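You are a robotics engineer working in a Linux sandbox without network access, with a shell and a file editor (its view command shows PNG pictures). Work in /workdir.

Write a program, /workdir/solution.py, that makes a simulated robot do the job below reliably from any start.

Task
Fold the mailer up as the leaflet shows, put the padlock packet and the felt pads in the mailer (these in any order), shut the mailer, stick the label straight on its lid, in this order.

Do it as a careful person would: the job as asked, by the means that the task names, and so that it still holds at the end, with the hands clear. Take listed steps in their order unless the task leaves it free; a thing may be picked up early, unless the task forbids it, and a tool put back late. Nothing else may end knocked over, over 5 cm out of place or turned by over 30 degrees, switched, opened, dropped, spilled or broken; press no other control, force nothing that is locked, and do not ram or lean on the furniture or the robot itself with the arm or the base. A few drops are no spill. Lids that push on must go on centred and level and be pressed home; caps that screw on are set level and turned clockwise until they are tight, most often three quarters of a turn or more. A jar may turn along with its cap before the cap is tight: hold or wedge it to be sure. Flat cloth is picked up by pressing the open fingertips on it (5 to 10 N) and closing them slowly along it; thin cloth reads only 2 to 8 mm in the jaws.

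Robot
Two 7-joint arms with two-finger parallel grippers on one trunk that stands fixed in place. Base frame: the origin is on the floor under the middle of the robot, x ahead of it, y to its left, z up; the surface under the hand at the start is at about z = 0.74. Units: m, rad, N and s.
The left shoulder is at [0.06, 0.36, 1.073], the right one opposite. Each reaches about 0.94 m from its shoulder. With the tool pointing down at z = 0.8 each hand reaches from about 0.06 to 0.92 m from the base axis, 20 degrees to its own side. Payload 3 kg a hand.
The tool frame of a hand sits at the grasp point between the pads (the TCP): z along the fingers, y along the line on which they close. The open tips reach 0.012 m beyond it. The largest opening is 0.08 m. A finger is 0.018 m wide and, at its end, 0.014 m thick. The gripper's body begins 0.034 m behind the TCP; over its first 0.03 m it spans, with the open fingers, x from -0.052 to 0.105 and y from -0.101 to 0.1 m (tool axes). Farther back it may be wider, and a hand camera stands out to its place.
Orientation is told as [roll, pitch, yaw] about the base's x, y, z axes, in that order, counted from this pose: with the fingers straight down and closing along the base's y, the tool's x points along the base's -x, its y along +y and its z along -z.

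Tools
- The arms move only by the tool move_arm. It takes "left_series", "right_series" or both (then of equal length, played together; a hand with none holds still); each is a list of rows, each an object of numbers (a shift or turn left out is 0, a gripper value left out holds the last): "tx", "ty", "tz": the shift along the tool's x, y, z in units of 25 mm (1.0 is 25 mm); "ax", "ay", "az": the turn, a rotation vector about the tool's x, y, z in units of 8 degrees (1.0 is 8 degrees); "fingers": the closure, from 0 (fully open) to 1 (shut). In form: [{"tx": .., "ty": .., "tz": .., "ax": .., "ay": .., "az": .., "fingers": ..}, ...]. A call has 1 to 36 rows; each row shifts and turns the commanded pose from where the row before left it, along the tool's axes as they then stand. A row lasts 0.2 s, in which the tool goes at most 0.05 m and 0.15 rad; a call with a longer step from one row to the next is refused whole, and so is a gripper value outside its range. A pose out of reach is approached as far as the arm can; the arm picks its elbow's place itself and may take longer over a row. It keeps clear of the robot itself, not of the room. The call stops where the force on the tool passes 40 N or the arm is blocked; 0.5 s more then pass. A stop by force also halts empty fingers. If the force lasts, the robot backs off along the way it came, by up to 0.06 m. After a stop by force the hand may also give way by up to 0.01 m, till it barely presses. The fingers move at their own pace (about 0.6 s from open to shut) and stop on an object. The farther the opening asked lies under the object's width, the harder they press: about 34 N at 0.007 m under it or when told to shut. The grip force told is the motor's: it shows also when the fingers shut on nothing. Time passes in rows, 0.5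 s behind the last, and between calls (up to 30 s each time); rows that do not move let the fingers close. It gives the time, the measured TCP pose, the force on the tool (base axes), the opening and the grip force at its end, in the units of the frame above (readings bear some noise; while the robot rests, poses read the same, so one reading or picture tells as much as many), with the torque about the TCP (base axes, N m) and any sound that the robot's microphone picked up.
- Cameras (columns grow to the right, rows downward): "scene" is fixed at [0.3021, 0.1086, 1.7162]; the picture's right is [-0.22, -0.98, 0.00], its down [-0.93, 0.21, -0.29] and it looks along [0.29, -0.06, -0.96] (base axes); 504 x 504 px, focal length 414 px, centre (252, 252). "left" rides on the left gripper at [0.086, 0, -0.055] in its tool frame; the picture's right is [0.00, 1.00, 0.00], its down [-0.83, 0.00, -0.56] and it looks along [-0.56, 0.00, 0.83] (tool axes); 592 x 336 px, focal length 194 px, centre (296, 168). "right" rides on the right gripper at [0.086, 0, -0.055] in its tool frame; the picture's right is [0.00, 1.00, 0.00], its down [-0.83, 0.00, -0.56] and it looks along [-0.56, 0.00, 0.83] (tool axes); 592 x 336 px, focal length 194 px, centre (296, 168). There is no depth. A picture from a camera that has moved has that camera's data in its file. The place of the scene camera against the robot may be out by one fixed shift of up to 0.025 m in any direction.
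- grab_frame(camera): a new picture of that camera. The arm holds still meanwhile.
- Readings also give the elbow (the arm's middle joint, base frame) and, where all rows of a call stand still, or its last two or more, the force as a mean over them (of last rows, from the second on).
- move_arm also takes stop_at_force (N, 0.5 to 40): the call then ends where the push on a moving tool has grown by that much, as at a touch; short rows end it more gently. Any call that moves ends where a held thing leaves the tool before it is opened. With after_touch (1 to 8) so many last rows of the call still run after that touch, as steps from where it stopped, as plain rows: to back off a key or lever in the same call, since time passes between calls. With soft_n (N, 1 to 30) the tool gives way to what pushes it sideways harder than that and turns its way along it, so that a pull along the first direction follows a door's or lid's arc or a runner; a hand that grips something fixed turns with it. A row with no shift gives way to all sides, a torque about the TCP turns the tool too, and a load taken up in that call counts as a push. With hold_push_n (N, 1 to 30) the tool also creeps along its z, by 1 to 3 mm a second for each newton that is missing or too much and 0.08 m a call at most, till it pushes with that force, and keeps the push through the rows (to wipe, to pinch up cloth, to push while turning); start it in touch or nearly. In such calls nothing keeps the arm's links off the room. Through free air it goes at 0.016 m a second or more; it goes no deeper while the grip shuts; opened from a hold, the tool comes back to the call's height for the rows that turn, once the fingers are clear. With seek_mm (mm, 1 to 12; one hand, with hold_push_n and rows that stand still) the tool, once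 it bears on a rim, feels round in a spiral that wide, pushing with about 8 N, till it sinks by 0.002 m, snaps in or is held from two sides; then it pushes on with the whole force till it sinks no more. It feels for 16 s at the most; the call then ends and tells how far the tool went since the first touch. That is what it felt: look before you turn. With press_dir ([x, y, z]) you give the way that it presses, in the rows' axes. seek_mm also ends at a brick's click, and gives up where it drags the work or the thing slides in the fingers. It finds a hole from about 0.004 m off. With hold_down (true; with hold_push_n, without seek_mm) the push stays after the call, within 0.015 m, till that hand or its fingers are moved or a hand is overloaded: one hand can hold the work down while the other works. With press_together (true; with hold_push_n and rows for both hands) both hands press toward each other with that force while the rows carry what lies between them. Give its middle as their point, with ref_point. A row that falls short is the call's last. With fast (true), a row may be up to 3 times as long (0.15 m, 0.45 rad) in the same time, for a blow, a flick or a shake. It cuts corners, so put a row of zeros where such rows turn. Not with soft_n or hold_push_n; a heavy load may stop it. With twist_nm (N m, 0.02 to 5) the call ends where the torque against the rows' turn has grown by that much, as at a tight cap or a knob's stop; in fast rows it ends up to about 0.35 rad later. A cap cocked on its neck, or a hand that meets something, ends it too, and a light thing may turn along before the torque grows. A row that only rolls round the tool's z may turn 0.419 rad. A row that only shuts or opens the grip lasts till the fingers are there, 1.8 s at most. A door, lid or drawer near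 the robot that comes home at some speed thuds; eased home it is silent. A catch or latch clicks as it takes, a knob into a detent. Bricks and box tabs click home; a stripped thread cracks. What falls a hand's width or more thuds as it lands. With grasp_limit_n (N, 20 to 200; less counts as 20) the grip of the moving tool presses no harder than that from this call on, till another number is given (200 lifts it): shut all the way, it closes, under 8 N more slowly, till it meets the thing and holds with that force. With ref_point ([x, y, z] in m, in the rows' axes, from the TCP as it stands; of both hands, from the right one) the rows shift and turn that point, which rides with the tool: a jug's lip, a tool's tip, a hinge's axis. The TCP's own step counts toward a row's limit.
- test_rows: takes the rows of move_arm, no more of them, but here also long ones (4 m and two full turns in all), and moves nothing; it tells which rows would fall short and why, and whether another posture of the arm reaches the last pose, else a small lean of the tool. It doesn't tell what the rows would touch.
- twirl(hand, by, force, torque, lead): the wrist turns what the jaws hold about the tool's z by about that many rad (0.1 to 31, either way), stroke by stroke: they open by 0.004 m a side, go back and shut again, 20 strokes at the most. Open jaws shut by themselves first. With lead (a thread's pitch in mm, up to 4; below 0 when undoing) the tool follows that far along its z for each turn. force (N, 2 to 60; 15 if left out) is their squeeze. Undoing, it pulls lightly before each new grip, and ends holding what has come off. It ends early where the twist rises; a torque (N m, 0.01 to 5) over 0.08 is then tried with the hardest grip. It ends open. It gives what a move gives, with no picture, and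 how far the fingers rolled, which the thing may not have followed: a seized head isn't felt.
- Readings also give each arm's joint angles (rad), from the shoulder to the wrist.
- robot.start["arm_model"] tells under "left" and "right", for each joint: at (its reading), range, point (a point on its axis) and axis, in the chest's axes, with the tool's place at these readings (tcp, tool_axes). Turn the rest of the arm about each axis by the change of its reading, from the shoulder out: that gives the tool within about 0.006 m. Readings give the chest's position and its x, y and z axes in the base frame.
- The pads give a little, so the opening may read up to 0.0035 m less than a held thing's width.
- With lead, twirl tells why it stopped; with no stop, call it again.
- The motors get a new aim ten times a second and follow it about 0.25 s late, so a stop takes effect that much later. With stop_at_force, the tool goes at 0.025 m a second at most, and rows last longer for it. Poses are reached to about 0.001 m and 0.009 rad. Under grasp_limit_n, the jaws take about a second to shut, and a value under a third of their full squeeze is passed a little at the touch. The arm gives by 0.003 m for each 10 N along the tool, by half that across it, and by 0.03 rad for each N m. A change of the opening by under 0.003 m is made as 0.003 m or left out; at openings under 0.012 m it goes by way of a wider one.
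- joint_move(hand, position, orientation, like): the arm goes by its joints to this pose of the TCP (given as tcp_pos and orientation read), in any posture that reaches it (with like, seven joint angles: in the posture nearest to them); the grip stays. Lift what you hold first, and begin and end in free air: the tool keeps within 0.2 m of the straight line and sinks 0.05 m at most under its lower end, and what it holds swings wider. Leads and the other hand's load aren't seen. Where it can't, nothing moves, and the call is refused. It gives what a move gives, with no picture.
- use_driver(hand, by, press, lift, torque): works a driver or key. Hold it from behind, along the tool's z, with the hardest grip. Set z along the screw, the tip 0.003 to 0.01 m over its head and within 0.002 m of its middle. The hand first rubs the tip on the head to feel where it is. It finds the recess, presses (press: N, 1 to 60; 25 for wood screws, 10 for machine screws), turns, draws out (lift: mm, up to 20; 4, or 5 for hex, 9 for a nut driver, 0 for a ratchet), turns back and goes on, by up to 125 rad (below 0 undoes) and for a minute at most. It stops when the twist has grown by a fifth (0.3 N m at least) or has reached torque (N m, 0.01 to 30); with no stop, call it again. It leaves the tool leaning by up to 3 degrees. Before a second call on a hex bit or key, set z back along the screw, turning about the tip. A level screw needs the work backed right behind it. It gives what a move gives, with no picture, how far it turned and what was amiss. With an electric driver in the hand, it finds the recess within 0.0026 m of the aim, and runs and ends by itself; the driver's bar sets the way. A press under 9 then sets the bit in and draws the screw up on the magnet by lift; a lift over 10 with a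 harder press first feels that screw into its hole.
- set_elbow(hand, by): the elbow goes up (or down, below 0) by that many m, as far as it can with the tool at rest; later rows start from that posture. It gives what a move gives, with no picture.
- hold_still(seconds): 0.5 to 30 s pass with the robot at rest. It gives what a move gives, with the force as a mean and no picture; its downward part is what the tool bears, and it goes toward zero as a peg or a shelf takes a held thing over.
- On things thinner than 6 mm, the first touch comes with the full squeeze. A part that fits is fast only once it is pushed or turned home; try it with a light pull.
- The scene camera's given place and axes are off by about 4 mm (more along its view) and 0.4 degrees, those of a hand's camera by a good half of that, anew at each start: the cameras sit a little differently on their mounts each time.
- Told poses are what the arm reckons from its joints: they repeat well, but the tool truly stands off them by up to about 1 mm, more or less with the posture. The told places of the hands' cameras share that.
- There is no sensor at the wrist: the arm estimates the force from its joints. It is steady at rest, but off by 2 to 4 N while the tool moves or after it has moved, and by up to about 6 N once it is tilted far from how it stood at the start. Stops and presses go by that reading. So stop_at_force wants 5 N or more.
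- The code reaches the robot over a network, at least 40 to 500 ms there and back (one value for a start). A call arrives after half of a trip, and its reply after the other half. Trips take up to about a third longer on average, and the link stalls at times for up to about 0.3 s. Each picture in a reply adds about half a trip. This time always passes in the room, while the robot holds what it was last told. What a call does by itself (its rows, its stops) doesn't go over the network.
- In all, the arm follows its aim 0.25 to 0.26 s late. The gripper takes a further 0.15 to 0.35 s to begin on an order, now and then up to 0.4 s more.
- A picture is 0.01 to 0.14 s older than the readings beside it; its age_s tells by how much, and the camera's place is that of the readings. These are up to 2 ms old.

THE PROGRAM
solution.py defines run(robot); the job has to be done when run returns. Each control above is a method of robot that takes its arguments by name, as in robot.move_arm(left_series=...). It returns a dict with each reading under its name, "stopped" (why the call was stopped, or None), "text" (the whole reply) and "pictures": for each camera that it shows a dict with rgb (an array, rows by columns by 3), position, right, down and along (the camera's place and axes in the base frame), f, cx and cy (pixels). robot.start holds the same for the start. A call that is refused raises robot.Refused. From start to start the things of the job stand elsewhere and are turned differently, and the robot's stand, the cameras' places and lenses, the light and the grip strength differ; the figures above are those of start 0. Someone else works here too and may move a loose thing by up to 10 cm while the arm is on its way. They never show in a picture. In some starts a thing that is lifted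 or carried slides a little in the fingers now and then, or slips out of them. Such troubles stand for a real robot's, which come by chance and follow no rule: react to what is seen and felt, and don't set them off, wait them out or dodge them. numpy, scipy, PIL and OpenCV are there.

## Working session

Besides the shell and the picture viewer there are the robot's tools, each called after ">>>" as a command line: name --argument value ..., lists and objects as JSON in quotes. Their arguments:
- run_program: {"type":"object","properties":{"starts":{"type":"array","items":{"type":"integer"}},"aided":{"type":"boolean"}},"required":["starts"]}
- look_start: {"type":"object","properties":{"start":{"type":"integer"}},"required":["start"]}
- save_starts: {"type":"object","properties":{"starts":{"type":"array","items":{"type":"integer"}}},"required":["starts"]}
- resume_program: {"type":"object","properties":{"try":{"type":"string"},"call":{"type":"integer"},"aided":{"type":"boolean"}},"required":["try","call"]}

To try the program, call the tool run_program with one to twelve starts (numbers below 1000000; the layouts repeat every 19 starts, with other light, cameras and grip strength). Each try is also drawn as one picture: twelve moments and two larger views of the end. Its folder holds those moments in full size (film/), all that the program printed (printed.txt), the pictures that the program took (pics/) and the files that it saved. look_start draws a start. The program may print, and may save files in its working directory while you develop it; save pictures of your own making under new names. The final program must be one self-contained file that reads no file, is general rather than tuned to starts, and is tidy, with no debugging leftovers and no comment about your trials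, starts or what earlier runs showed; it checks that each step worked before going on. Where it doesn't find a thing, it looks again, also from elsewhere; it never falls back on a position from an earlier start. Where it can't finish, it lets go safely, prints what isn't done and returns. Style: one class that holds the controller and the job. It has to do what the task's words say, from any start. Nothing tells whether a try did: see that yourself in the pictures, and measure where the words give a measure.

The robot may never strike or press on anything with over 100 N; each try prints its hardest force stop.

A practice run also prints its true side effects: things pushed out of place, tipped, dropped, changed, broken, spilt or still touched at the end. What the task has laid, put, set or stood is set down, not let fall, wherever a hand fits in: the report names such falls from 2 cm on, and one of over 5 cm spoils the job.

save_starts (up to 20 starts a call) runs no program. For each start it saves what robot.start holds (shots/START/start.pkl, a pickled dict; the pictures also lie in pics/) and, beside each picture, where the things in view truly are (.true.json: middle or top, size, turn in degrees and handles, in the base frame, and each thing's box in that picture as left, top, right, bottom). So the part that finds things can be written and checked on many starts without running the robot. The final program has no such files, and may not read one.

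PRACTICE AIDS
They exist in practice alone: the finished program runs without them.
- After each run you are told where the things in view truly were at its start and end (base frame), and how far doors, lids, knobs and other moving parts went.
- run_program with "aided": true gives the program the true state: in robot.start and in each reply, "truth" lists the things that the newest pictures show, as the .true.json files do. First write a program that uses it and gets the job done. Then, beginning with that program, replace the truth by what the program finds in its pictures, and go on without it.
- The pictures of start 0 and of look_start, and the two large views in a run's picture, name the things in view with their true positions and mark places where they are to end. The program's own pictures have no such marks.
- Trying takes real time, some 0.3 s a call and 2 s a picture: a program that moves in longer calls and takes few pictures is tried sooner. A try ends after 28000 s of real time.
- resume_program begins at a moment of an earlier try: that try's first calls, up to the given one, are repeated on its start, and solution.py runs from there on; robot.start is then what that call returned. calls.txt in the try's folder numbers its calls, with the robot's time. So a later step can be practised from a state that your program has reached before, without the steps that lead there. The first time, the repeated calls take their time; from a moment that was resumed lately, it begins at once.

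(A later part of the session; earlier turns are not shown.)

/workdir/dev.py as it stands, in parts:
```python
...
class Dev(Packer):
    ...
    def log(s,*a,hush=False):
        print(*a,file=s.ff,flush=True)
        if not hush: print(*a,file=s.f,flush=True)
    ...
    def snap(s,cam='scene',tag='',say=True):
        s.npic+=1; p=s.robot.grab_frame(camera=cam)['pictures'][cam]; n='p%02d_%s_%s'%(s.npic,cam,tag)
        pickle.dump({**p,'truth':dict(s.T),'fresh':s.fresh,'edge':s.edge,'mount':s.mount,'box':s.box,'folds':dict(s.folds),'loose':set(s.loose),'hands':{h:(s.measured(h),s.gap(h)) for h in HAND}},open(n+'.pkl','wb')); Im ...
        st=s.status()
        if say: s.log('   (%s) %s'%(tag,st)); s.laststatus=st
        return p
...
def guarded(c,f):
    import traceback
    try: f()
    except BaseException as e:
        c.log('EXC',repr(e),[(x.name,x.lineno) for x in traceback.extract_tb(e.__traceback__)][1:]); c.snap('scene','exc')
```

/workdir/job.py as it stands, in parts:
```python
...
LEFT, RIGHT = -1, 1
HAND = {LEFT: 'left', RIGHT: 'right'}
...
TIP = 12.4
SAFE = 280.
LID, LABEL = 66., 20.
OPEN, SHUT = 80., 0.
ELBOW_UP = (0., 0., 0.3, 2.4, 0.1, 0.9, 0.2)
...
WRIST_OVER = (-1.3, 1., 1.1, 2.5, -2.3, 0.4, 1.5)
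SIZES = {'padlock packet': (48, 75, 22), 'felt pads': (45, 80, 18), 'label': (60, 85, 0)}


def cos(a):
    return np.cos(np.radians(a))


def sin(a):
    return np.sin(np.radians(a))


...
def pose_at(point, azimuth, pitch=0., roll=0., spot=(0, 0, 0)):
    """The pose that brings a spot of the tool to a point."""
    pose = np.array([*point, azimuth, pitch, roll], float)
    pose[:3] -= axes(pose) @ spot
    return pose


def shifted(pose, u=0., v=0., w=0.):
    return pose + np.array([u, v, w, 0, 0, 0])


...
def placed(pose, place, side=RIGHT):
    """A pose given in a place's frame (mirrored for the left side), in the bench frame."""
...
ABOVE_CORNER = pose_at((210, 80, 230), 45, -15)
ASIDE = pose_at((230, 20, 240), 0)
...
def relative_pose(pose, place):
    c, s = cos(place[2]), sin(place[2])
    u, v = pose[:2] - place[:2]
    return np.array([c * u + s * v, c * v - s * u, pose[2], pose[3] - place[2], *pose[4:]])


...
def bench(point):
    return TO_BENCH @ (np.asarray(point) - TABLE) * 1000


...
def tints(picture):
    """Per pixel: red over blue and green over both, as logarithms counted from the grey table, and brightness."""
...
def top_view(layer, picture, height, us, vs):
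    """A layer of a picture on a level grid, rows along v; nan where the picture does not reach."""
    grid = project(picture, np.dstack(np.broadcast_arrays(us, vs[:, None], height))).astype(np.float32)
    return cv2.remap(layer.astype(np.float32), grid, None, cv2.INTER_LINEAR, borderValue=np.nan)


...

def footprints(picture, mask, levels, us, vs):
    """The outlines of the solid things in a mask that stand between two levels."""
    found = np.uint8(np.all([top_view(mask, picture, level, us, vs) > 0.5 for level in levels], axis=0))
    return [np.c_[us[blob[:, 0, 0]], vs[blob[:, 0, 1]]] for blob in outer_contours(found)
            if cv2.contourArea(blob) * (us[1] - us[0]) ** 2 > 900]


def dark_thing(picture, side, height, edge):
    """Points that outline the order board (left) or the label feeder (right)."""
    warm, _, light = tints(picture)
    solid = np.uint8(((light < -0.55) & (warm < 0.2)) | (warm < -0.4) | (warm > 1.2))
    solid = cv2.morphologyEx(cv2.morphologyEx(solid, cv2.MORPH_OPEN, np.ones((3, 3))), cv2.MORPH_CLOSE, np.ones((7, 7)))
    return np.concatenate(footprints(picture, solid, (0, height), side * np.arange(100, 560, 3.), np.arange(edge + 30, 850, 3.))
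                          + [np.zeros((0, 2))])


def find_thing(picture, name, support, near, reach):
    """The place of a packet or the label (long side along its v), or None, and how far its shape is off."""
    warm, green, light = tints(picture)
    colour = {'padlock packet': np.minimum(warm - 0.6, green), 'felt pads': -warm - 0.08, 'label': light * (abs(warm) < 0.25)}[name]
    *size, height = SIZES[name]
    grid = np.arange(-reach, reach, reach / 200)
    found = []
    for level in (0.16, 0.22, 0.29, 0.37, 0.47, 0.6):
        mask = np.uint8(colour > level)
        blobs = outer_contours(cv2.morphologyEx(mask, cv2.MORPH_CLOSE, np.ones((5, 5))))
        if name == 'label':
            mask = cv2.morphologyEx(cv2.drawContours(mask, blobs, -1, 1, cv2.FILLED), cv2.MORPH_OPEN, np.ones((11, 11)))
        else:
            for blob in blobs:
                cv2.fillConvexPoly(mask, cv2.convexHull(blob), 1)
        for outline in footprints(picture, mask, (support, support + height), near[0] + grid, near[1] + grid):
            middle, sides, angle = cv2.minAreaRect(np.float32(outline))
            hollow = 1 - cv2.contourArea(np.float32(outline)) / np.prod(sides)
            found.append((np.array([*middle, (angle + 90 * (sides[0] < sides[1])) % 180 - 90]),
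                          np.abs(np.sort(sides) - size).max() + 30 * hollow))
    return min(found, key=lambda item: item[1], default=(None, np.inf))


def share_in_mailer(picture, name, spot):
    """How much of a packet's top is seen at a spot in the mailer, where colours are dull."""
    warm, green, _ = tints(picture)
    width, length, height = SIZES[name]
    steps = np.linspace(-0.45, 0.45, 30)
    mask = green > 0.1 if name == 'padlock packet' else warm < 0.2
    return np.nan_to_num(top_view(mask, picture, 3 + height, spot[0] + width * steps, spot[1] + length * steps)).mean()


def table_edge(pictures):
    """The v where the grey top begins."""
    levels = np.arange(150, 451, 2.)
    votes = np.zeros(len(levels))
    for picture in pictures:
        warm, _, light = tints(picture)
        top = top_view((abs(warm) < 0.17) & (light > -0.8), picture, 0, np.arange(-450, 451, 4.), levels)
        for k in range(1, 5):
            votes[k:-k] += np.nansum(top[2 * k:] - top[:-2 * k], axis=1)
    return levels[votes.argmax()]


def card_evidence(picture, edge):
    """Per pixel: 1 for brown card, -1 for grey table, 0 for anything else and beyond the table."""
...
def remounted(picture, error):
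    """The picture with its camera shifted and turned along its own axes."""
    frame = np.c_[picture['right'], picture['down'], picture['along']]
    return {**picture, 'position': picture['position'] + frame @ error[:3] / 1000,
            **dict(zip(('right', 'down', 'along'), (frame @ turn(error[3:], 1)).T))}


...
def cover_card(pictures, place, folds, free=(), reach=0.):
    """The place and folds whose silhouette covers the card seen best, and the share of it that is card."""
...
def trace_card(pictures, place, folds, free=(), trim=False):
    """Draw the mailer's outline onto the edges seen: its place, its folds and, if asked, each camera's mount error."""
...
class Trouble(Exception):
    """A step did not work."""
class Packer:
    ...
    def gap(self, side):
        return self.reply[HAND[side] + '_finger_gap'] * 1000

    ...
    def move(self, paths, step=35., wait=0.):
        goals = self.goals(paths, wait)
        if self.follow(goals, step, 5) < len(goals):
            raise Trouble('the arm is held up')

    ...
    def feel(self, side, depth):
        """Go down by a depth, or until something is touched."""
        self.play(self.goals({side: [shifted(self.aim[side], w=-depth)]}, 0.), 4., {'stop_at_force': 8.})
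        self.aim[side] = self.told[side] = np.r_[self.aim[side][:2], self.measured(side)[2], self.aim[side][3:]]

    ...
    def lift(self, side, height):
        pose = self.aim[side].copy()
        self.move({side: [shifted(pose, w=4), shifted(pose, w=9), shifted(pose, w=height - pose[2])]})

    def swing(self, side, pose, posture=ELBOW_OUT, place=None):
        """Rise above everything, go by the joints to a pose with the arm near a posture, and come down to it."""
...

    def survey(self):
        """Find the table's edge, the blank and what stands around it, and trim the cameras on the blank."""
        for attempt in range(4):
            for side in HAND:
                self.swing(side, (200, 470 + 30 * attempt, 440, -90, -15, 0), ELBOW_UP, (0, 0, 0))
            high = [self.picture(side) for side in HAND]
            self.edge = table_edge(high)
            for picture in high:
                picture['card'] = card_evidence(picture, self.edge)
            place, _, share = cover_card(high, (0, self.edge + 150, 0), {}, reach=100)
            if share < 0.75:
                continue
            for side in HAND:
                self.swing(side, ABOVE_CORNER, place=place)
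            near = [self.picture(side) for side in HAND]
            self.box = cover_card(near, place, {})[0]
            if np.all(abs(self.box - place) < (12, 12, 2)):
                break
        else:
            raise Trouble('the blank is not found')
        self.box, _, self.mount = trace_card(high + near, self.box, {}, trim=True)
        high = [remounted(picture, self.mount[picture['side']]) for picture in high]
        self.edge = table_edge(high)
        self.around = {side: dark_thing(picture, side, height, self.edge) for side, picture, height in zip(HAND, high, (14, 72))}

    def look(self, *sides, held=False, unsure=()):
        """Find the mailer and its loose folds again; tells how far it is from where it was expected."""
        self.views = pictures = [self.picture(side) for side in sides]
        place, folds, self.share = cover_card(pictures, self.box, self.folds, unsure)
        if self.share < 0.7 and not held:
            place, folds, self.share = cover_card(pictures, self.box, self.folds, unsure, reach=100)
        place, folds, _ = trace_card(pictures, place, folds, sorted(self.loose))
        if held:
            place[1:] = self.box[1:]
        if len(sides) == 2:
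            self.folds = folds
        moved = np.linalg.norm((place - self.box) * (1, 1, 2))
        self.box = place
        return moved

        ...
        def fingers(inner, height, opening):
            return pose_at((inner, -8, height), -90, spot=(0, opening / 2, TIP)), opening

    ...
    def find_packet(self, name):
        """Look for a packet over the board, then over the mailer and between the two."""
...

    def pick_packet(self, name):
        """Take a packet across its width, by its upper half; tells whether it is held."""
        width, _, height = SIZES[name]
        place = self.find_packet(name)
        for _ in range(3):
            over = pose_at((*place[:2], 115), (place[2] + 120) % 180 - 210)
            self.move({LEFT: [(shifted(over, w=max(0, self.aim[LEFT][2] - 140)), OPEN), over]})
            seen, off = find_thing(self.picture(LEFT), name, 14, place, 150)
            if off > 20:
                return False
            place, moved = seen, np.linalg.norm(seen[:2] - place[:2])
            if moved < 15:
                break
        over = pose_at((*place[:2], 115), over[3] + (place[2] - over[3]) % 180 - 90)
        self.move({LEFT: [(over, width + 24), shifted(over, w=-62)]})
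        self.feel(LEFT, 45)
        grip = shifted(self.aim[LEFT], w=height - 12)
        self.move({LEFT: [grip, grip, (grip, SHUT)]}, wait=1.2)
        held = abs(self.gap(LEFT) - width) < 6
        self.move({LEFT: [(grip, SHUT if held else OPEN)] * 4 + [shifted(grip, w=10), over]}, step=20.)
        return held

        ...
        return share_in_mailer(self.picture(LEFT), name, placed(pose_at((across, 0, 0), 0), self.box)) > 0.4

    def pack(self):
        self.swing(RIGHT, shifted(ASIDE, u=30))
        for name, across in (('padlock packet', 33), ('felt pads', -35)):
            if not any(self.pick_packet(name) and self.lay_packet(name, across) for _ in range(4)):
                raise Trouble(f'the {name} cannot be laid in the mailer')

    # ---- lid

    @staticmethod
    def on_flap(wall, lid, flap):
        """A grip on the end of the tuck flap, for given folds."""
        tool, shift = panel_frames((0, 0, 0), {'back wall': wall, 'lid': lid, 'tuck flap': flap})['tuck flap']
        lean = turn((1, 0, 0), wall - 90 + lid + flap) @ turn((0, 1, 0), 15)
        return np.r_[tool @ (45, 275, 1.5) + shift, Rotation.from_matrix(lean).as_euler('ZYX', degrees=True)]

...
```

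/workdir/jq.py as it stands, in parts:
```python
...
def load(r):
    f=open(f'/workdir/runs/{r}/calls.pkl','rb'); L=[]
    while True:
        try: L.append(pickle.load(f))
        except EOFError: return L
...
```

View /workdir/v/a.png

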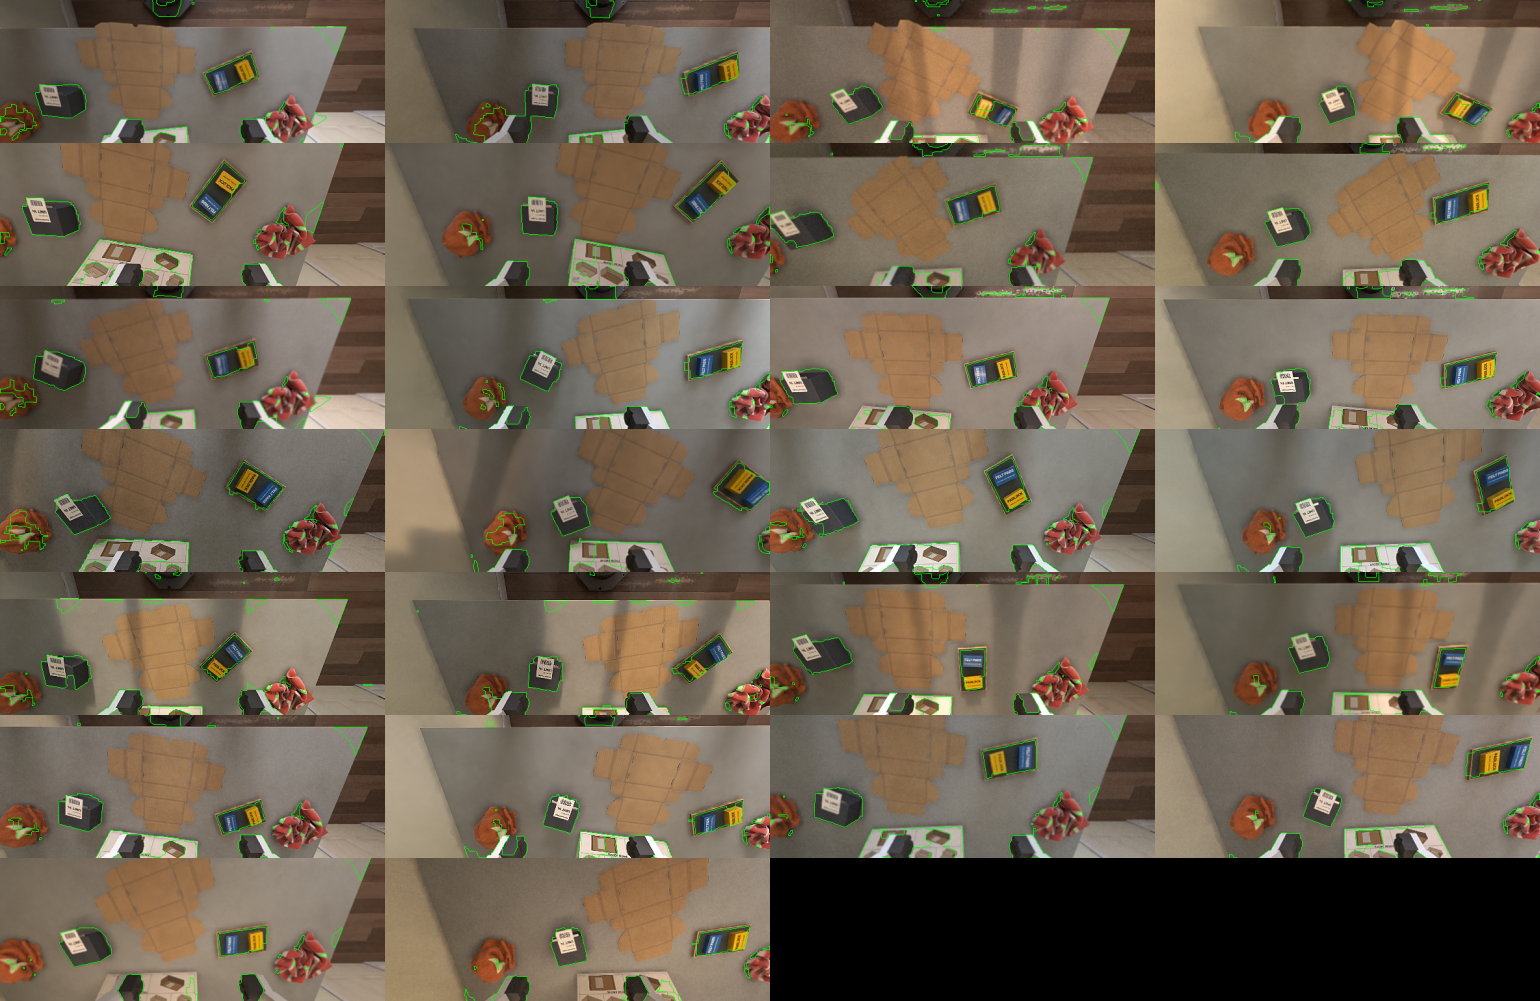

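```bash
cd /workdir && python3 - <<'E'
s=open('job.py').read()
def rep(a,b):
    global s
    assert s.count(a)==1,(s.count(a),a)
    s=s.replace(a,b)
i=s.index('def dark_thing'); j=s.index('def find_thing')
s=s[:i]+'''def fixture(picture, side, height, edge):
    """The outline of the order board (left) or the label feeder (right), or None."""
    warm, _, light = tints(picture)
    contrast = abs(light - (cv2.medianBlur(np.uint8(np.clip(128 + 60 * light, 0, 255)), 91) - 128.) / 60)
    solid = np.uint8(((contrast > 0.3) & (warm < 0.22)) | (warm < -0.4) | (warm > 1.2))
    solid = cv2.morphologyEx(cv2.morphologyEx(solid, cv2.MORPH_OPEN, np.ones((3, 3))), cv2.MORPH_CLOSE, np.ones((9, 9)))
    found = footprints(picture, solid, (0, height), side * np.arange(100, 560, 3.), np.arange(edge + 30, 730, 3.), 6000)
    return max(found, key=lambda outline: cv2.contourArea(np.float32(outline)), default=None)


'''+s[j:]
rep('def footprints(picture, mask, levels, us, vs):','def footprints(picture, mask, levels, us, vs, least=900):')
rep('** 2 > 900]','** 2 > least]')
i=s.index('    def survey(self)'); j=s.index('    def look(self')
s=s[:i]+'''    def survey(self):
        """Find the table's edge, the blank and what stands around it, and trim the cameras on the blank."""
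        for attempt in range(4):
            for side in HAND:
                self.swing(side, (200, 470 + 30 * attempt, 440, -90, -15, 0), ELBOW_UP, (0, 0, 0))
            high = [self.picture(side) for side in HAND]
            self.edge = table_edge(high)
            for picture in high:
                picture['card'] = card_evidence(picture, self.edge)
            self.around = {side: fixture(picture, side, height, self.edge) for side, picture, height in zip(HAND, high, (14, 72))}
            place, _, share = cover_card(high, (0, self.edge + 150, 0), {}, reach=100)
            if share < 0.75 or any(outline is None for outline in self.around.values()):
                continue
            for side in HAND:
                self.swing(side, ABOVE_CORNER, place=place)
            near = [self.picture(side) for side in HAND]
            self.box = cover_card(near, place, {})[0]
            if np.all(abs(self.box - place) < (12, 12, 2)):
                break
        else:
            raise Trouble('the blank, the order board or the label feeder is not found')
        self.box, _, self.mount = trace_card(high + near, self.box, {}, trim=True)
        self.edge = table_edge([remounted(picture, self.mount[picture['side']]) for picture in high])

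'''+s[j:]
i=s.index('def share_in_mailer'); j=s.index('def table_edge')
s=s[:i]+'''def share_in_mailer(picture, name, place):
    """How much of a packet's top is seen in the mailer, where colours are dull."""
    warm, green, _ = tints(picture)
    width, length, height = SIZES[name]
    mask = green > 0.1 if name == 'padlock packet' else warm < 0.2
    seen = top_view(mask, picture, 3 + height, place[0] + np.arange(-80, 80), place[1] + np.arange(-48, 48))
    return np.nansum(seen) / (width * length)


def room_beside(picture, name, place):
    """The free widths to the left and right of a packet's middle, up to the other packet."""
    other = next(packet for packet in PACKETS if packet != name)
    seen, off = find_thing(picture, other, BOARD, place, 150)
    if off > 20:
        return np.full(2, 60.)
    u, v = np.array([relative_pose(placed((u, v, 0, 0, 0, 0), seen), place)[:2]
                     for u in np.linspace(-0.5, 0.5, 9) * SIZES[other][0] for v in np.linspace(-0.5, 0.5, 21) * SIZES[other][1]]).T
    return np.array([np.min(abs(u[(abs(v) < 14) & (side * u > 0)]), initial=85) for side in HAND]) - SIZES[name][0] / 2


'''+s[j:]
rep("LID, LABEL = 66., 20.","BOARD, LID, LABEL = 14., 66., 20.")
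rep("zip(HAND, high, (14, 72))}\n            place","zip(HAND, high, (BOARD, 72))}\n            place")
rep("'label': (60, 85, 0)}\n","'label': (60, 85, 0)}\nPACKETS = {'padlock packet': 33, 'felt pads': -35}\n")
i=s.index('    def pick_packet'); j=s.index('    # ---- lid')
s=s[:i]+'''    def off_middle(self, name):
        """How far the held packet's middle lies ahead of the fingers."""
        hand = self.aim[LEFT]
        place, off = find_thing(self.picture(LEFT), name, hand[2] - SIZES[name][2], hand, 80)
        return np.dot(hand[:2] - place[:2], (cos(hand[3]), sin(hand[3]))) if off < 20 else 0.

    def slide_packet(self, over, way):
        """Press the fingertips on a packet and draw it aside."""
        self.move({LEFT: [(over, 20), shifted(over, w=-58)]})
        self.feel(LEFT, 30)
        self.move({LEFT: [shifted(self.aim[LEFT], *way)]}, step=4.)
        self.lift(LEFT, over[2])

    def pick_packet(self, name):
        """Take a packet across its width, by its upper half; tells whether it is held."""
        width, _, height = SIZES[name]
        place = self.find_packet(name)
        for _ in range(3):
            over = pose_at((*place[:2], 115), (place[2] + 120) % 180 - 210)
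            self.move({LEFT: [(shifted(over, w=max(0, self.aim[LEFT][2] - 140)), OPEN), over]})
            picture = self.picture(LEFT)
            seen, off = find_thing(picture, name, BOARD, place, 150)
            if off > 20:
                return False
            place, moved = seen, np.linalg.norm(seen[:2] - place[:2])
            if moved < 15:
                break
        over = pose_at((*place[:2], 115), over[3] + (place[2] - over[3]) % 180 - 90)
        across, room = np.array([cos(place[2]), sin(place[2])]), room_beside(picture, name, place)
        if room.min() < 20:
            self.slide_packet(over, across * np.sign(room[1] - room[0]) * (30 - room.min()))
            return False
        play = np.minimum((room - 14) / 2, 12)
        over = shifted(over, *across * (play[1] - play[0]) / 2)
        self.move({LEFT: [(over, width + play.sum()), shifted(over, w=-62)]})
        self.feel(LEFT, 45)
        grip = shifted(self.aim[LEFT], w=height - 12)
        if self.aim[LEFT][2] < BOARD + TIP + 8:
            self.move({LEFT: [grip, grip, (grip, SHUT)]}, wait=1.2)
        held = abs(self.gap(LEFT) - width) < 4 and abs(self.off_middle(name)) < 12
        self.move({LEFT: [(grip, SHUT if held else width + play.sum())] * 4 + [shifted(grip, w=10), over]}, step=20.)
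        return held

    def lay_packet(self, name):
        """Carry the packet round the lid and set it down in the mailer; tells whether it lies there."""
        width, across = SIZES[name][0], PACKETS[name]
        if relative_pose(self.aim[LEFT], self.box)[1] > 0:
            self.move({LEFT: [np.r_[min(self.aim[LEFT][0], self.box[0] - 255), self.box[1] - 10, self.aim[LEFT][2:]]]}, step=25.)
        self.move({LEFT: [placed(pose_at((-140, -20, 115), -90), self.box), placed(pose_at((across, -10, 115), -90), self.box)]}, step=25.)
        self.look(LEFT, RIGHT)
        over = placed(pose_at((across, 1 - np.clip(self.off_middle(name), -12, 12), 115), -90), self.box)
        if abs(self.gap(LEFT) - width) < 6:
            self.move({LEFT: [over, shifted(over, w=-55)]}, step=20.)
            self.feel(LEFT, 26)
            self.move({LEFT: [(self.aim[LEFT], width + 8)] * 5 + [over]}, step=20.)
        self.move({LEFT: [(shifted(over, v=15, w=30), OPEN)]}, wait=0.6)
        return share_in_mailer(self.picture(LEFT), name, self.box) > 0.35

    def pack(self):
        self.swing(RIGHT, shifted(ASIDE, u=30))
        for name in PACKETS:
            if not any(self.pick_packet(name) and self.lay_packet(name) for _ in range(7)):
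                raise Trouble(f'the {name} cannot be laid in the mailer')

'''+s[j:]
open('job.py','w').write(s)
E
cat > t20.py <<'E'
import sys,pickle,glob,numpy as np
from dev import *
for r in sorted(glob.glob('runs/04[89]_*')):
    o=r[5:]
    for f in sorted(glob.glob(r+'/p*_left_L82.pkl')):
        p=pickle.load(open(f,'rb')); h,g=p['hands'][LEFT]; rel=relative_pose(h,p['box'])
        if g>75 and abs(rel[0])<40 and abs(rel[2]-145)<5:
            o+=' | in %s'%[round(float(share_in_mailer(p,n,p['box'])),2) for n in PACKETS]
        elif g>75 and abs(rel[2]-115)<5:
            n=min(PACKETS,key=lambda n:np.linalg.norm(bench(p['truth'][n]['centre'])[:2]-h[:2]))
            pl,off=find_thing(p,n,BOARD,h,150); o+=' | %s e%s room %s'%(n[:3],(pl[:2]-bench(p['truth'][n]['centre'])[:2]).round(1),room_beside(p,n,pl).round())
        elif 35<g<55:
            n='padlock packet' if g>45.5 else 'felt pads'; pl,off=find_thing(p,n,h[2]-SIZES[n][2],h,80)
            o+=' | held %s off %.0f mid %.0f'%(n[:3],off,np.dot(h[:2]-pl[:2],(cos(h[3]),sin(h[3]))) if pl is not None else 99)
    print(o)
E
OMP_NUM_THREADS=1 python3 t20.py
```

```text
048_start12 | pad e[ 1.1 -2.6] room [61. 48.] | held pad off 7 mid -2 | in [1.56, 0.0] | fel e[ 0.9 -3.6] room [60. 60.] | held fel off 11 mid -3 | in [1.51, 1.05]
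048_start14 | pad e[-1.1 -0. ] room [61. 55.] | held pad off 3 mid 0 | in [1.15, 0.01] | fel e[-0.6 -2.3] room [60. 60.] | held fel off 7 mid 3 | in [1.2, 1.15]
048_start15 | pad e[ 3.2 -1.6] room [53. 61.] | held pad off 5 mid 3 | in [1.73, 0.0] | fel e[ 3.3 -1.8] room [60. 60.] | held fel off 4 mid 3 | in [1.68, 1.08]
048_start8 | pad e[ 0.1 -1.3] room [61. 54.] | held pad off 5 mid 4 | in [1.27, 0.0] | fel e[ 0.1 -1.6] room [60. 60.] | held fel off 2 mid 1 | in [1.33, 1.1]
048_start9 | pad e[-0.   4.3] room [61. 52.] | held pad off 2 mid 6 | in [1.36, 0.0] | fel e[-0.3  3.9] room [60. 60.] | held fel off 3 mid 6 | in [1.43, 1.13]
049_start1 | pad e[-2.8  0.1] room [61. 50.] | held pad off 4 mid -2 | in [1.14, 0.0] | fel e[-3.6 -0.7] room [60. 60.] | held fel off 7 mid -3 | in [1.19, 1.01]
049_start2 | pad e[1.4 1.3] room [52. 61.] | held pad off 2 mid -5 | in [1.39, 0.0] | fel e[ 1.4 -0.4] room [60. 60.] | held fel off 2 mid -2 | in [1.56, 1.06]
049_start3 | pad e[0.7 0.1] room [61. 56.] | held pad off 4 mid 1 | in [1.49, 0.0] | fel e[-0.6  0. ] room [60. 60.] | held fel off 7 mid 3 | in [1.52, 1.12]
049_start4 | pad e[0.7 1.3] room [61. 50.] | held pad off 6 mid -6 | in [1.46, 0.0] | fel e[ 1.1 -0.5] room [60. 60.] | fel e[ 0.7 -1.2] room [60. 60.] | held fel off 3 mid 1 | in [1.46, 1.07]
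049_start5 | pad e[ 0.5 -0.6] room [54. 61.] | pad e[ 0.8 -0.4] room [24. 61.] | pad e[ 0.8 -0.1] room [25. 61.] | pad e[1. 0.] room [24. 61.]
049_start6
```

```bash
cd /workdir && sed -i 's/if room.min() < 20:/if room.min() < 26:/; s/(30 - room.min())/(38 - room.min())/' job.py && cat > solution.py <<'E'
import sys; sys.path.insert(0,'/workdir')
from dev import *
def run(robot):
    c=Dev(robot); c.things=('padlock packet','felt pads')
    def pick(n):
        for k in range(5):
            if c.pick_packet(n): return True
    def f():
        c.survey()
        c.swing(RIGHT, shifted(ASIDE, u=30))
        for n,o,gap in (('padlock packet','felt pads',3),('felt pads','padlock packet',10)):
            if not pick(n): return
            t=c.T[o]; q=bench(t['centre'])[:2]; h=c.aim[LEFT]; d=q-h[:2]; d/=np.linalg.norm(d)
            yaw=t['yaw']; a=np.array([cos(yaw),sin(yaw)])
            if abs(a@d)<.7: a=np.array([-a[1],a[0]])
            a*=np.sign(a@d); g=h.copy(); g[:2]=q-a*(46.5+gap); az=np.degrees(np.arctan2(a[1],a[0]))+90; g[3]=h[3]+(az-h[3]+90)%180-90
            c.move({LEFT:[g,shifted(g,w=-60)]}); c.feel(LEFT,30); c.move({LEFT:[(c.aim[LEFT],54)]*4+[g]})
            c.snap('left','crowded')
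            if not pick(n): return
            g=c.aim[LEFT]; c.move({LEFT:[shifted(g,w=-60)]}); c.feel(LEFT,30); c.move({LEFT:[(c.aim[LEFT],54)]*4+[g]})
        c.log('DONE')
    guarded(c,f)
E
```

```text
(no output)
```

>>> run_program --starts '[5]' --aided true

```text
start 5: the program ran to its end; ended at 117 s after 76 calls; force stops 3, the hardest at 40 N; side effects: none; picture: runs/050_start5/film.png
truly, at the start (base frame, m): mailer middle [0.364, -0.017, 0.741], turned -96.0 degrees; padlock packet middle [0.432, 0.333, 0.765], turned 16.0 degrees; mailer inside top [0.368, -0.017, 0.743], turned -96.0 degrees; felt pads middle [0.411, 0.431, 0.763], turned 7.0 degrees; address label middle [0.569, -0.284, 0.815], turned -114.0 degrees; mailer tuck flap middle [0.627, -0.047, 0.741], turned to -0.0 degrees (shut 90.0, open 0.0); mailer right lid wing middle [0.53, -0.147, 0.741], turned to 0.0 degrees (shut 90.0, open 0.0); mailer leaflet middle [0.82, -0.002, 0.873], turned -87.0 degrees; mailer lid middle [0.542, -0.037, 0.741], turned to -0.0 degrees (shut 90.0, open 0.0); label feeder middle [0.606, -0.301, 0.777], turned -114.0 degrees; order board middle [0.422, 0.382, 0.747], turned 12.0 degrees; mailer right back ear middle [0.439, -0.147, 0.741], turned to 0.0 degrees (shut 90.0, open 0.0); mailer back wall middle [0.454, -0.027, 0.741], turned to -0.0 degrees (shut 90.0, open 0.0); mailer left lid wing middle [0.555, 0.072, 0.741], turned to 0.0 degrees (shut 90.0, open 0.0); mailer left inner wall middle [0.386, 0.181, 0.741], turned to 0.0 degrees (shut 90.0, open 0.0); mailer left wall top middle [0.382, 0.147, 0.741], turned to 0.0 degrees (shut 90.0, open 0.0)
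truly, at the end (base frame, m): mailer middle [0.364, -0.017, 0.741], turned -96.0 degrees; padlock packet middle [0.42, 0.372, 0.765], turned 7.0 degrees; mailer inside top [0.368, -0.017, 0.743], turned -96.0 degrees; felt pads middle [0.412, 0.43, 0.763], turned 7.0 degrees; address label middle [0.569, -0.284, 0.815], turned -114.0 degrees; order board middle [0.422, 0.382, 0.747], turned 12.0 degrees; mailer left inner wall middle [0.386, 0.181, 0.741], turned to 0.0 degrees (shut 90.0, open 0.0); mailer left wall top middle [0.382, 0.147, 0.741], turned to 0.0 degrees (shut 90.0, open 0.0); mailer right inner wall middle [0.341, -0.215, 0.741], turned to 0.0 degrees (shut 90.0, open 0.0); mailer right wall top middle [0.345, -0.181, 0.741], turned to 0.0 degrees (shut 90.0, open 0.0); mailer left outer wall middle [0.379, 0.112, 0.741], turned to -0.0 degrees (shut 90.0, open 0.0); mailer right outer wall middle [0.349, -0.146, 0.741], turned to -0.0 degrees (shut 90.0, open 0.0); mailer left back ear middle [0.466, 0.093, 0.741], turned to 0.0 degrees (shut 90.0, open 0.0); mailer right back ear middle [0.439, -0.147, 0.741], turned to 0.0 degrees (shut 90.0, open 0.0); mailer left front ear middle [0.289, 0.113, 0.741], turned to -0.0 degrees (shut 90.0, open 0.0); mailer right front ear middle [0.262, -0.127, 0.741], turned to -0.0 degrees (shut 90.0, open 0.0)
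truly, parts that move: mailer tuck flap turns from 90 (shut) to 0 (open) degrees: -0 at the start, -0 to -0 on the way, -0 at the end; mailer right lid wing turns from 90 (shut) to 0 (open) degrees: 0 at the start, 0 to 0 on the way, 0 at the end; mailer lid turns from 90 (shut) to 0 (open) degrees: -0 at the start, -0 to -0 on the way, -0 at the end; mailer right back ear turns from 90 (shut) to 0 (open) degrees: 0 at the start, 0 to 0 on the way, 0 at the end; mailer back wall turns from 90 (shut) to 0 (open) degrees: -0 at the start, -0 to -0 on the way, -0 at the end; mailer left lid wing turns from 90 (shut) to 0 (open) degrees: 0 at the start, 0 to 0 on the way, 0 at the end; mailer left inner wall turns from 90 (shut) to 0 (open) degrees: 0 at the start, 0 to 0 on the way, 0 at the end; mailer left wall top turns from 90 (shut) to 0 (open) degrees: 0 at the start, 0 to 0 on the way, 0 at the end
```

```bash
cd /workdir && ./lg 050_start5 "find_packet" 90 200 | sed -E 's/ ~?box\[[^]]*\] t0//' | grep -v swing
```

```text
15  24.6 find_packet:925 L[-209 79 280]
18  31.4 pick_packet:950 L[-355 30 115]
20  33.4 pick_packet:965 L[-355 27 53] g72.0
21  36.0 pick_packet:966 L[-355 27 26] g72.0 STOP row 9 (left hand): the force on the tool changed by as much as was as
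22  39.1 pick_packet:969 L[-356 28 36] g47.6/38N
24  42.1 pick_packet:971 L[-355 27 115] g47.6/38N
         pad[-356 29 104|22 t0] fel[-451 -3 23|13 t0]
== pick_packet -> True  pad[-356 29 104|22 t0] fel[-451 -3 23|13 t0] #24
25  43.6 f:17 L[-402 8 55] g47.6/38N
         pad[-402 9 44|13 t0] fel[-451 -3 23|13 t0]
26  45.4 f:17 L[-404 8 44] g47.6/38N STOP row 5 (left hand): the force on the tool changed by as much as was as
         pad[-404 9 33|13 t0] fel[-451 -3 23|13 t0]
27  47.9 f:17 L[-403 8 115] g53.6
         pad[-403 9 25|13 t0] fel[-450 -2 23|13 t0]
   (crowded)  pad[-403 9 25|13 t0] fel[-450 -2 23|13 t0]
29  49.9 find_packet:925 L[-403 8 279] g53.6
32  53.5 pick_packet:950 L[-400 5 116]
34  55.9 slide_packet:939 L[-403 9 57] g20.2
35  57.5 slide_packet:940 L[-403 10 48] g20.2 STOP row 5 (left hand): the force on the tool passed its limit at 40 N (th
36  58.4 slide_packet:941 R[260 20 240]
37  60.9 slide_packet:941 L[-369 17 48] g20.2
         pad[-402 9 25|13 t0] fel[-450 -2 23|13 t0]
38  62.5 slide_packet:942 L[-369 17 114] g20.2
== pick_packet -> False  pad[-402 9 25|13 t0] fel[-450 -2 23|13 t0] #38
39  64.0 find_packet:925 L[-369 17 278] e[-0 -0 -2|0] g20.2
42  67.6 pick_packet:950 L[-400 6 116]
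44  70.0 slide_packet:939 L[-402 9 57] g20.5
45  71.7 slide_packet:940 L[-402 9 48] g20.7 STOP row 5 (left hand): the force on the tool changed by as much as was as
46  74.2 slide_packet:941 L[-368 16 48] F[-1 -2 4] g20.7
         pad[-398 11 25|12 t0] fel[-450 -2 23|13 t0]
47  75.8 slide_packet:942 L[-368 16 113] e[-0 -0 -2|0] g20.5
== pick_packet -> False  pad[-398 11 25|12 t0] fel[-450 -2 23|13 t0] #47
48  77.3 find_packet:925 L[-368 16 279] g20.5
51  80.8 pick_packet:950 L[-397 5 115]
53  83.3 slide_packet:939 L[-399 10 57] g19.8
54  84.9 slide_packet:940 L[-399 9 48] g19.8 STOP row 5 (left hand): the force on the tool passed its limit at 40 N (th
55  85.8 slide_packet:941 R[260 20 240]
56  88.1 slide_packet:941 L[-368 17 48] g20.0
         pad[-397 11 25|12 t0] fel[-450 -2 23|13 t0]
57  89.7 slide_packet:942 L[-368 16 114] g19.8
== pick_packet -> False  pad[-397 11 25|12 t0] fel[-450 -2 23|13 t0] #57
58  91.2 find_packet:925 L[-368 16 279] g19.8
61  94.8 pick_packet:950 L[-397 7 116]
63  97.2 slide_packet:939 L[-399 10 57] g20.0
64  98.8 slide_packet:940 L[-399 10 48] F[0 -1 4] g20.0 STOP row 5 (left hand): the force on the tool passed its limit at 40 N (th
65  99.7 slide_packet:941 R[260 20 240]
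66 102.1 slide_packet:941 L[-368 16 48] g20.0
         pad[-396 11 25|12 t0] fel[-450 -2 23|13 t0]
67 103.6 slide_packet:942 L[-368 16 114] g20.0
         pad[-396 12 25|12 t0] fel[-450 -2 23|13 t0]
== pick_packet -> False  pad[-396 12 25|12 t0] fel[-450 -2 23|13 t0] #67
68 105.1 find_packet:925 L[-369 16 279] g20.0
71 108.6 pick_packet:950 L[-396 8 115]
73 111.0 slide_packet:939 L[-397 11 57] g19.6
74 112.8 slide_packet:940 L[-398 11 48] g19.6 STOP row 5 (left hand): the force on the tool changed by as much as was as
75 115.3 slide_packet:941 L[-368 18 48] g19.6
         pad[-393 12 25|13 t0] fel[-450 -2 23|13 t0]
76 116.8 slide_packet:942 L[-368 17 114] g19.6
== pick_packet -> False  pad[-393 12 25|13 t0] fel[-450 -2 23|13 t0] #76
```

```bash
cd /workdir && python3 - <<'E'
s=open('job.py').read()
def rep(a,b):
    global s
    assert s.count(a)==1,(s.count(a),a)
    s=s.replace(a,b)
rep("""        self.feel(LEFT, 30)
        self.move({LEFT: [shifted(self.aim[LEFT], *way)]}, step=4.)""","""        self.feel(LEFT, 30)
        self.move({LEFT: [shifted(self.aim[LEFT], w=-4)]}, step=2.)
        self.move({LEFT: [shifted(self.aim[LEFT], *way)]}, step=4.)""")
rep("0.), 4., {'stop_at_force': 8.})","0.), 2., {'stop_at_force': 8.})")
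open('job.py','w').write(s)
E
```

```text
(no output)
```

>>> run_program --starts '[5]' --aided true

```text
start 5: the program ran to its end; ended at 178 s after 107 calls; force stops 4, the hardest at 40 N; side effects: none; picture: runs/051_start5/film.png
truly, at the start (base frame, m): mailer middle [0.364, -0.017, 0.741], turned -96.0 degrees; padlock packet middle [0.432, 0.333, 0.765], turned 16.0 degrees; mailer inside top [0.368, -0.017, 0.743], turned -96.0 degrees; felt pads middle [0.411, 0.431, 0.763], turned 7.0 degrees; address label middle [0.569, -0.284, 0.815], turned -114.0 degrees; mailer tuck flap middle [0.627, -0.047, 0.741], turned to -0.0 degrees (shut 90.0, open 0.0); mailer right lid wing middle [0.53, -0.147, 0.741], turned to 0.0 degrees (shut 90.0, open 0.0); mailer leaflet middle [0.82, -0.002, 0.873], turned -87.0 degrees; mailer lid middle [0.542, -0.037, 0.741], turned to -0.0 degrees (shut 90.0, open 0.0); label feeder middle [0.606, -0.301, 0.777], turned -114.0 degrees; order board middle [0.422, 0.382, 0.747], turned 12.0 degrees; mailer right back ear middle [0.439, -0.147, 0.741], turned to 0.0 degrees (shut 90.0, open 0.0); mailer back wall middle [0.454, -0.027, 0.741], turned to -0.0 degrees (shut 90.0, open 0.0); mailer left lid wing middle [0.555, 0.072, 0.741], turned to 0.0 degrees (shut 90.0, open 0.0); mailer left inner wall middle [0.386, 0.181, 0.741], turned to 0.0 degrees (shut 90.0, open 0.0); mailer left wall top middle [0.382, 0.147, 0.741], turned to 0.0 degrees (shut 90.0, open 0.0)
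truly, at the end (base frame, m): mailer middle [0.364, -0.017, 0.741], turned -96.0 degrees; padlock packet middle [0.436, 0.314, 0.765], turned 16.0 degrees; mailer inside top [0.368, -0.017, 0.743], turned -96.0 degrees; felt pads middle [0.42, 0.393, 0.763], turned 14.0 degrees; address label middle [0.569, -0.284, 0.815], turned -114.0 degrees; order board middle [0.422, 0.383, 0.747], turned 12.0 degrees; mailer left inner wall middle [0.386, 0.181, 0.741], turned to 0.0 degrees (shut 90.0, open 0.0); mailer right inner wall middle [0.341, -0.215, 0.741], turned to 0.0 degrees (shut 90.0, open 0.0); mailer right wall top middle [0.345, -0.181, 0.741], turned to 0.0 degrees (shut 90.0, open 0.0); mailer right outer wall middle [0.349, -0.146, 0.741], turned to -0.0 degrees (shut 90.0, open 0.0); mailer left wall top middle [0.382, 0.147, 0.741], turned to 0.0 degrees (shut 90.0, open 0.0); mailer right back ear middle [0.439, -0.147, 0.741], turned to 0.0 degrees (shut 90.0, open 0.0); mailer right front ear middle [0.262, -0.127, 0.741], turned to -0.0 degrees (shut 90.0, open 0.0); mailer left outer wall middle [0.379, 0.112, 0.741], turned to -0.0 degrees (shut 90.0, open 0.0); mailer right lid wing middle [0.53, -0.147, 0.741], turned to 0.0 degrees (shut 90.0, open 0.0); mailer left back ear middle [0.466, 0.093, 0.741], turned to 0.0 degrees (shut 90.0, open 0.0)
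truly, parts that move: mailer tuck flap turns from 90 (shut) to 0 (open) degrees: -0 at the start, -0 to -0 on the way, -0 at the end; mailer right lid wing turns from 90 (shut) to 0 (open) degrees: 0 at the start, 0 to 0 on the way, 0 at the end; mailer lid turns from 90 (shut) to 0 (open) degrees: -0 at the start, -0 to -0 on the way, -0 at the end; mailer right back ear turns from 90 (shut) to 0 (open) degrees: 0 at the start, 0 to 0 on the way, 0 at the end; mailer back wall turns from 90 (shut) to 0 (open) degrees: -0 at the start, -0 to -0 on the way, -0 at the end; mailer left lid wing turns from 90 (shut) to 0 (open) degrees: 0 at the start, 0 to 0 on the way, 0 at the end; mailer left inner wall turns from 90 (shut) to 0 (open) degrees: 0 at the start, 0 to 0 on the way, 0 at the end; mailer left wall top turns from 90 (shut) to 0 (open) degrees: 0 at the start, 0 to 0 on the way, 0 at the end
```

```bash
cd /workdir && ./lg 051_start5 "crowded" 90 200 | sed -E 's/ ~?box\[[^]]*\] t0//' | grep -v -E "swing|find_packet|:950"
```

```text
   (crowded)  pad[-338 35 25|22 t0] fel[-466 -7 23|13 t0]
33  57.4 pick_packet:951 L[-337 36 116]
35  59.3 pick_packet:966 L[-337 33 53] g72.0
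36  63.3 pick_packet:967 L[-337 34 26] g72.0 STOP row 16 (left hand): the force on the tool changed by as much as was a
37  66.7 pick_packet:970 L[-337 34 35] g47.6/38N
         pad[-337 35 25|22 t0] fel[-466 -7 23|13 t0]
39  69.7 pick_packet:972 L[-337 34 115] g47.6/38N
         pad[-337 35 104|22 t0] fel[-466 -7 23|13 t0]
== pick_packet -> True  pad[-337 35 104|22 t0] fel[-466 -7 23|13 t0] #39
40  70.8 f:20 L[-337 33 54] g47.6/38N
         pad[-337 35 44|22 t0] fel[-466 -7 23|13 t0]
41  74.0 f:20 L[-337 34 35] g47.6/38N STOP row 13 (left hand): the force on the tool changed by as much as was a
         pad[-337 35 25|22 t0] fel[-466 -7 23|13 t0]
42  76.4 f:20 L[-337 33 115] g53.6
46  81.8 pick_packet:951 L[-466 -8 116]
48  83.8 pick_packet:966 L[-465 -9 53] g68.8
49  87.7 pick_packet:967 L[-465 -8 26] g68.5 STOP row 16 (left hand): the force on the tool changed by as much as was a
50  91.0 pick_packet:970 L[-465 -9 32] g43.2/38N
52  94.0 pick_packet:972 L[-465 -9 115] g43.2/38N
         pad[-337 35 25|22 t0] fel[-466 -7 106|13 t0]
== pick_packet -> True  pad[-337 35 25|22 t0] fel[-466 -7 106|13 t0] #52
53  95.8 f:17 L[-389 13 55] g43.2/38N
         pad[-337 35 25|22 t0] fel[-390 15 46|22 t0]
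54  97.6 f:17 L[-389 13 48] g43.2/38N STOP row 5 (left hand): the force on the tool changed by as much as was as
         pad[-337 35 25|22 t0] fel[-391 15 40|22 t0]
55  99.9 f:17 L[-390 13 115] g54.3
         pad[-337 35 25|22 t0] fel[-391 15 23|22 t0]
   (crowded)  pad[-337 35 25|22 t0] fel[-391 15 23|22 t0]
60 105.6 pick_packet:951 L[-387 10 116]
62 108.1 slide_packet:939 L[-390 14 57] g20.2
63 110.7 slide_packet:940 L[-389 14 44] g20.2 STOP row 10 (left hand): the force on the tool changed by as much as was a
64 111.8 slide_packet:941 L[-389 14 43] e[1 0 3|0] F[2 -5 12] g20.2
         pad[-337 35 24|22 t0] fel[-391 15 22|22 t0]
65 113.0 slide_packet:942 L[-391 13 44] F[-1 -2 4] g20.2 STOP row 3 (left hand): the force on the tool passed its limit at 40 N (th
         pad[-337 35 25|22 t0] fel[-392 15 23|22 t0]
66 114.0 slide_packet:942 R[260 20 240]
67 116.1 slide_packet:942 L[-414 5 43] e[3 2 3|0] F[9 -0 12] g21.4/4N
         pad[-337 35 24|22 t0] fel[-398 14 22|21 t0]
68 117.6 slide_packet:943 L[-415 3 114] g20.2
         pad[-337 35 25|22 t0] fel[-400 13 23|21 t0]
== pick_packet -> False  pad[-337 35 25|22 t0] fel[-400 13 23|21 t0] #68
72 122.8 pick_packet:951 L[-396 7 115]
74 125.3 slide_packet:939 L[-399 10 57] g19.8
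75 127.9 slide_packet:940 L[-399 10 44] g19.8 STOP row 10 (left hand): the force on the tool changed by as much as was a
76 129.1 slide_packet:941 L[-399 9 43] e[0 -1 3|0] F[0 -3 11] g19.8
         pad[-337 35 24|22 t0] fel[-400 13 22|21 t0]
77 130.3 slide_packet:942 L[-402 8 44] g19.8 STOP row 3 (left hand): the force on the tool passed its limit at 40 N (th
         pad[-337 35 25|22 t0] fel[-401 12 23|21 t0]
78 131.2 slide_packet:942 R[260 20 240]
79 133.1 slide_packet:942 L[-414 4 44] g19.8 STOP row 5 (left hand): the force on the tool passed its limit at 40 N (th
         pad[-337 35 25|22 t0] fel[-404 12 23|20 t0]
80 134.0 slide_packet:942 R[260 20 240]
81 135.1 slide_packet:942 L[-415 4 43] e[2 1 3|0] F[8 -0 12] g20.0
         pad[-337 35 25|22 t0] fel[-404 12 22|20 t0]
82 136.7 slide_packet:943 L[-417 3 113] e[-0 -0 -2|0] g19.8
         pad[-337 35 25|22 t0] fel[-406 11 23|21 t0]
== pick_packet -> False  pad[-337 35 25|22 t0] fel[-406 11 23|21 t0] #82
86 142.0 pick_packet:951 L[-406 10 116]
88 144.4 slide_packet:939 L[-405 9 57] g20.2
89 147.1 slide_packet:940 L[-405 10 44] g20.2 STOP row 10 (left hand): the force on the tool changed by as much as was a
90 148.2 slide_packet:941 L[-405 9 43] e[0 -1 4|0] F[0 -3 12] g20.2
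         pad[-337 35 25|22 t0] fel[-406 11 22|21 t0]
91 149.5 slide_packet:942 L[-410 8 44] F[-2 -3 5] g20.2 STOP row 4 (left hand): the force on the tool passed its limit at 40 N (th
         pad[-337 35 25|22 t0] fel[-408 12 23|21 t0]
92 150.4 slide_packet:942 R[260 20 240]
93 151.7 slide_packet:942 L[-416 6 43] e[2 1 3|0] F[5 0 12] g20.0
         pad[-337 35 24|22 t0] fel[-411 11 22|20 t0]
94 153.2 slide_packet:943 L[-417 5 114] g20.2
         pad[-337 35 25|22 t0] fel[-413 10 23|20 t0]
== pick_packet -> False  pad[-337 35 25|22 t0] fel[-413 10 23|20 t0] #94
98 158.6 pick_packet:951 L[-413 10 115]
100 160.4 pick_packet:966 L[-414 7 53] g65.8
101 164.4 pick_packet:967 L[-414 8 26] g65.5 STOP row 16 (left hand): the force on the tool changed by as much as was a
102 167.5 pick_packet:970 L[-414 8 32] g43.2/37N
         pad[-337 35 25|22 t0] fel[-415 9 23|20 t0]
104 170.5 pick_packet:972 L[-414 8 114] g43.2/38N
         pad[-337 35 25|22 t0] fel[-414 9 105|20 t0]
== pick_packet -> True  pad[-337 35 25|22 t0] fel[-414 9 105|20 t0] #104
```

```bash
cd /workdir && python3 - <<'E'
s=open('job.py').read()
def rep(a,b):
    global s
    assert s.count(a)==1,(s.count(a),a)
    s=s.replace(a,b)
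i=s.index('    def slide_packet'); j=s.index('    def pick_packet')
s=s[:i]+'''    def push_apart(self, over, way):
        """Sweep the shut fingertips just over the lower packet, so that they push the higher one away from it."""
        self.move({LEFT: [(over, SHUT), shifted(over, w=-58)]})
        self.feel(LEFT, 30)
        skim = shifted(self.aim[LEFT], w=1)
        self.move({LEFT: [skim, skim, shifted(skim, *way)]}, step=3.)
        self.lift(LEFT, over[2])

'''+s[j:]
rep("""            self.slide_packet(over, across * np.sign(room[1] - room[0]) * (38 - room.min()))
""","""            way = across * np.sign(room[1] - room[0])
            self.push_apart(shifted(over, *-way * (width + room.min())), 46 * way)
""")
open('job.py','w').write(s)
s=open('solution.py').read()
s=s.replace("(('padlock packet','felt pads',3),('felt pads','padlock packet',10))","(('padlock packet','felt pads',17),('padlock packet','felt pads',17))").replace("c.snap('left','crowded')","""c.move({LEFT:[(shifted(g,*-a*55),SHUT),shifted(g,*-a*55,w=-82),shifted(g,*-a*(55-17-15),w=-82),shifted(g,*-a*55,w=-82),shifted(g,*-a*55)]},step=8.)
            c.snap('left','crowded')""")
open('solution.py','w').write(s)
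E
```

```text
(no output)
```

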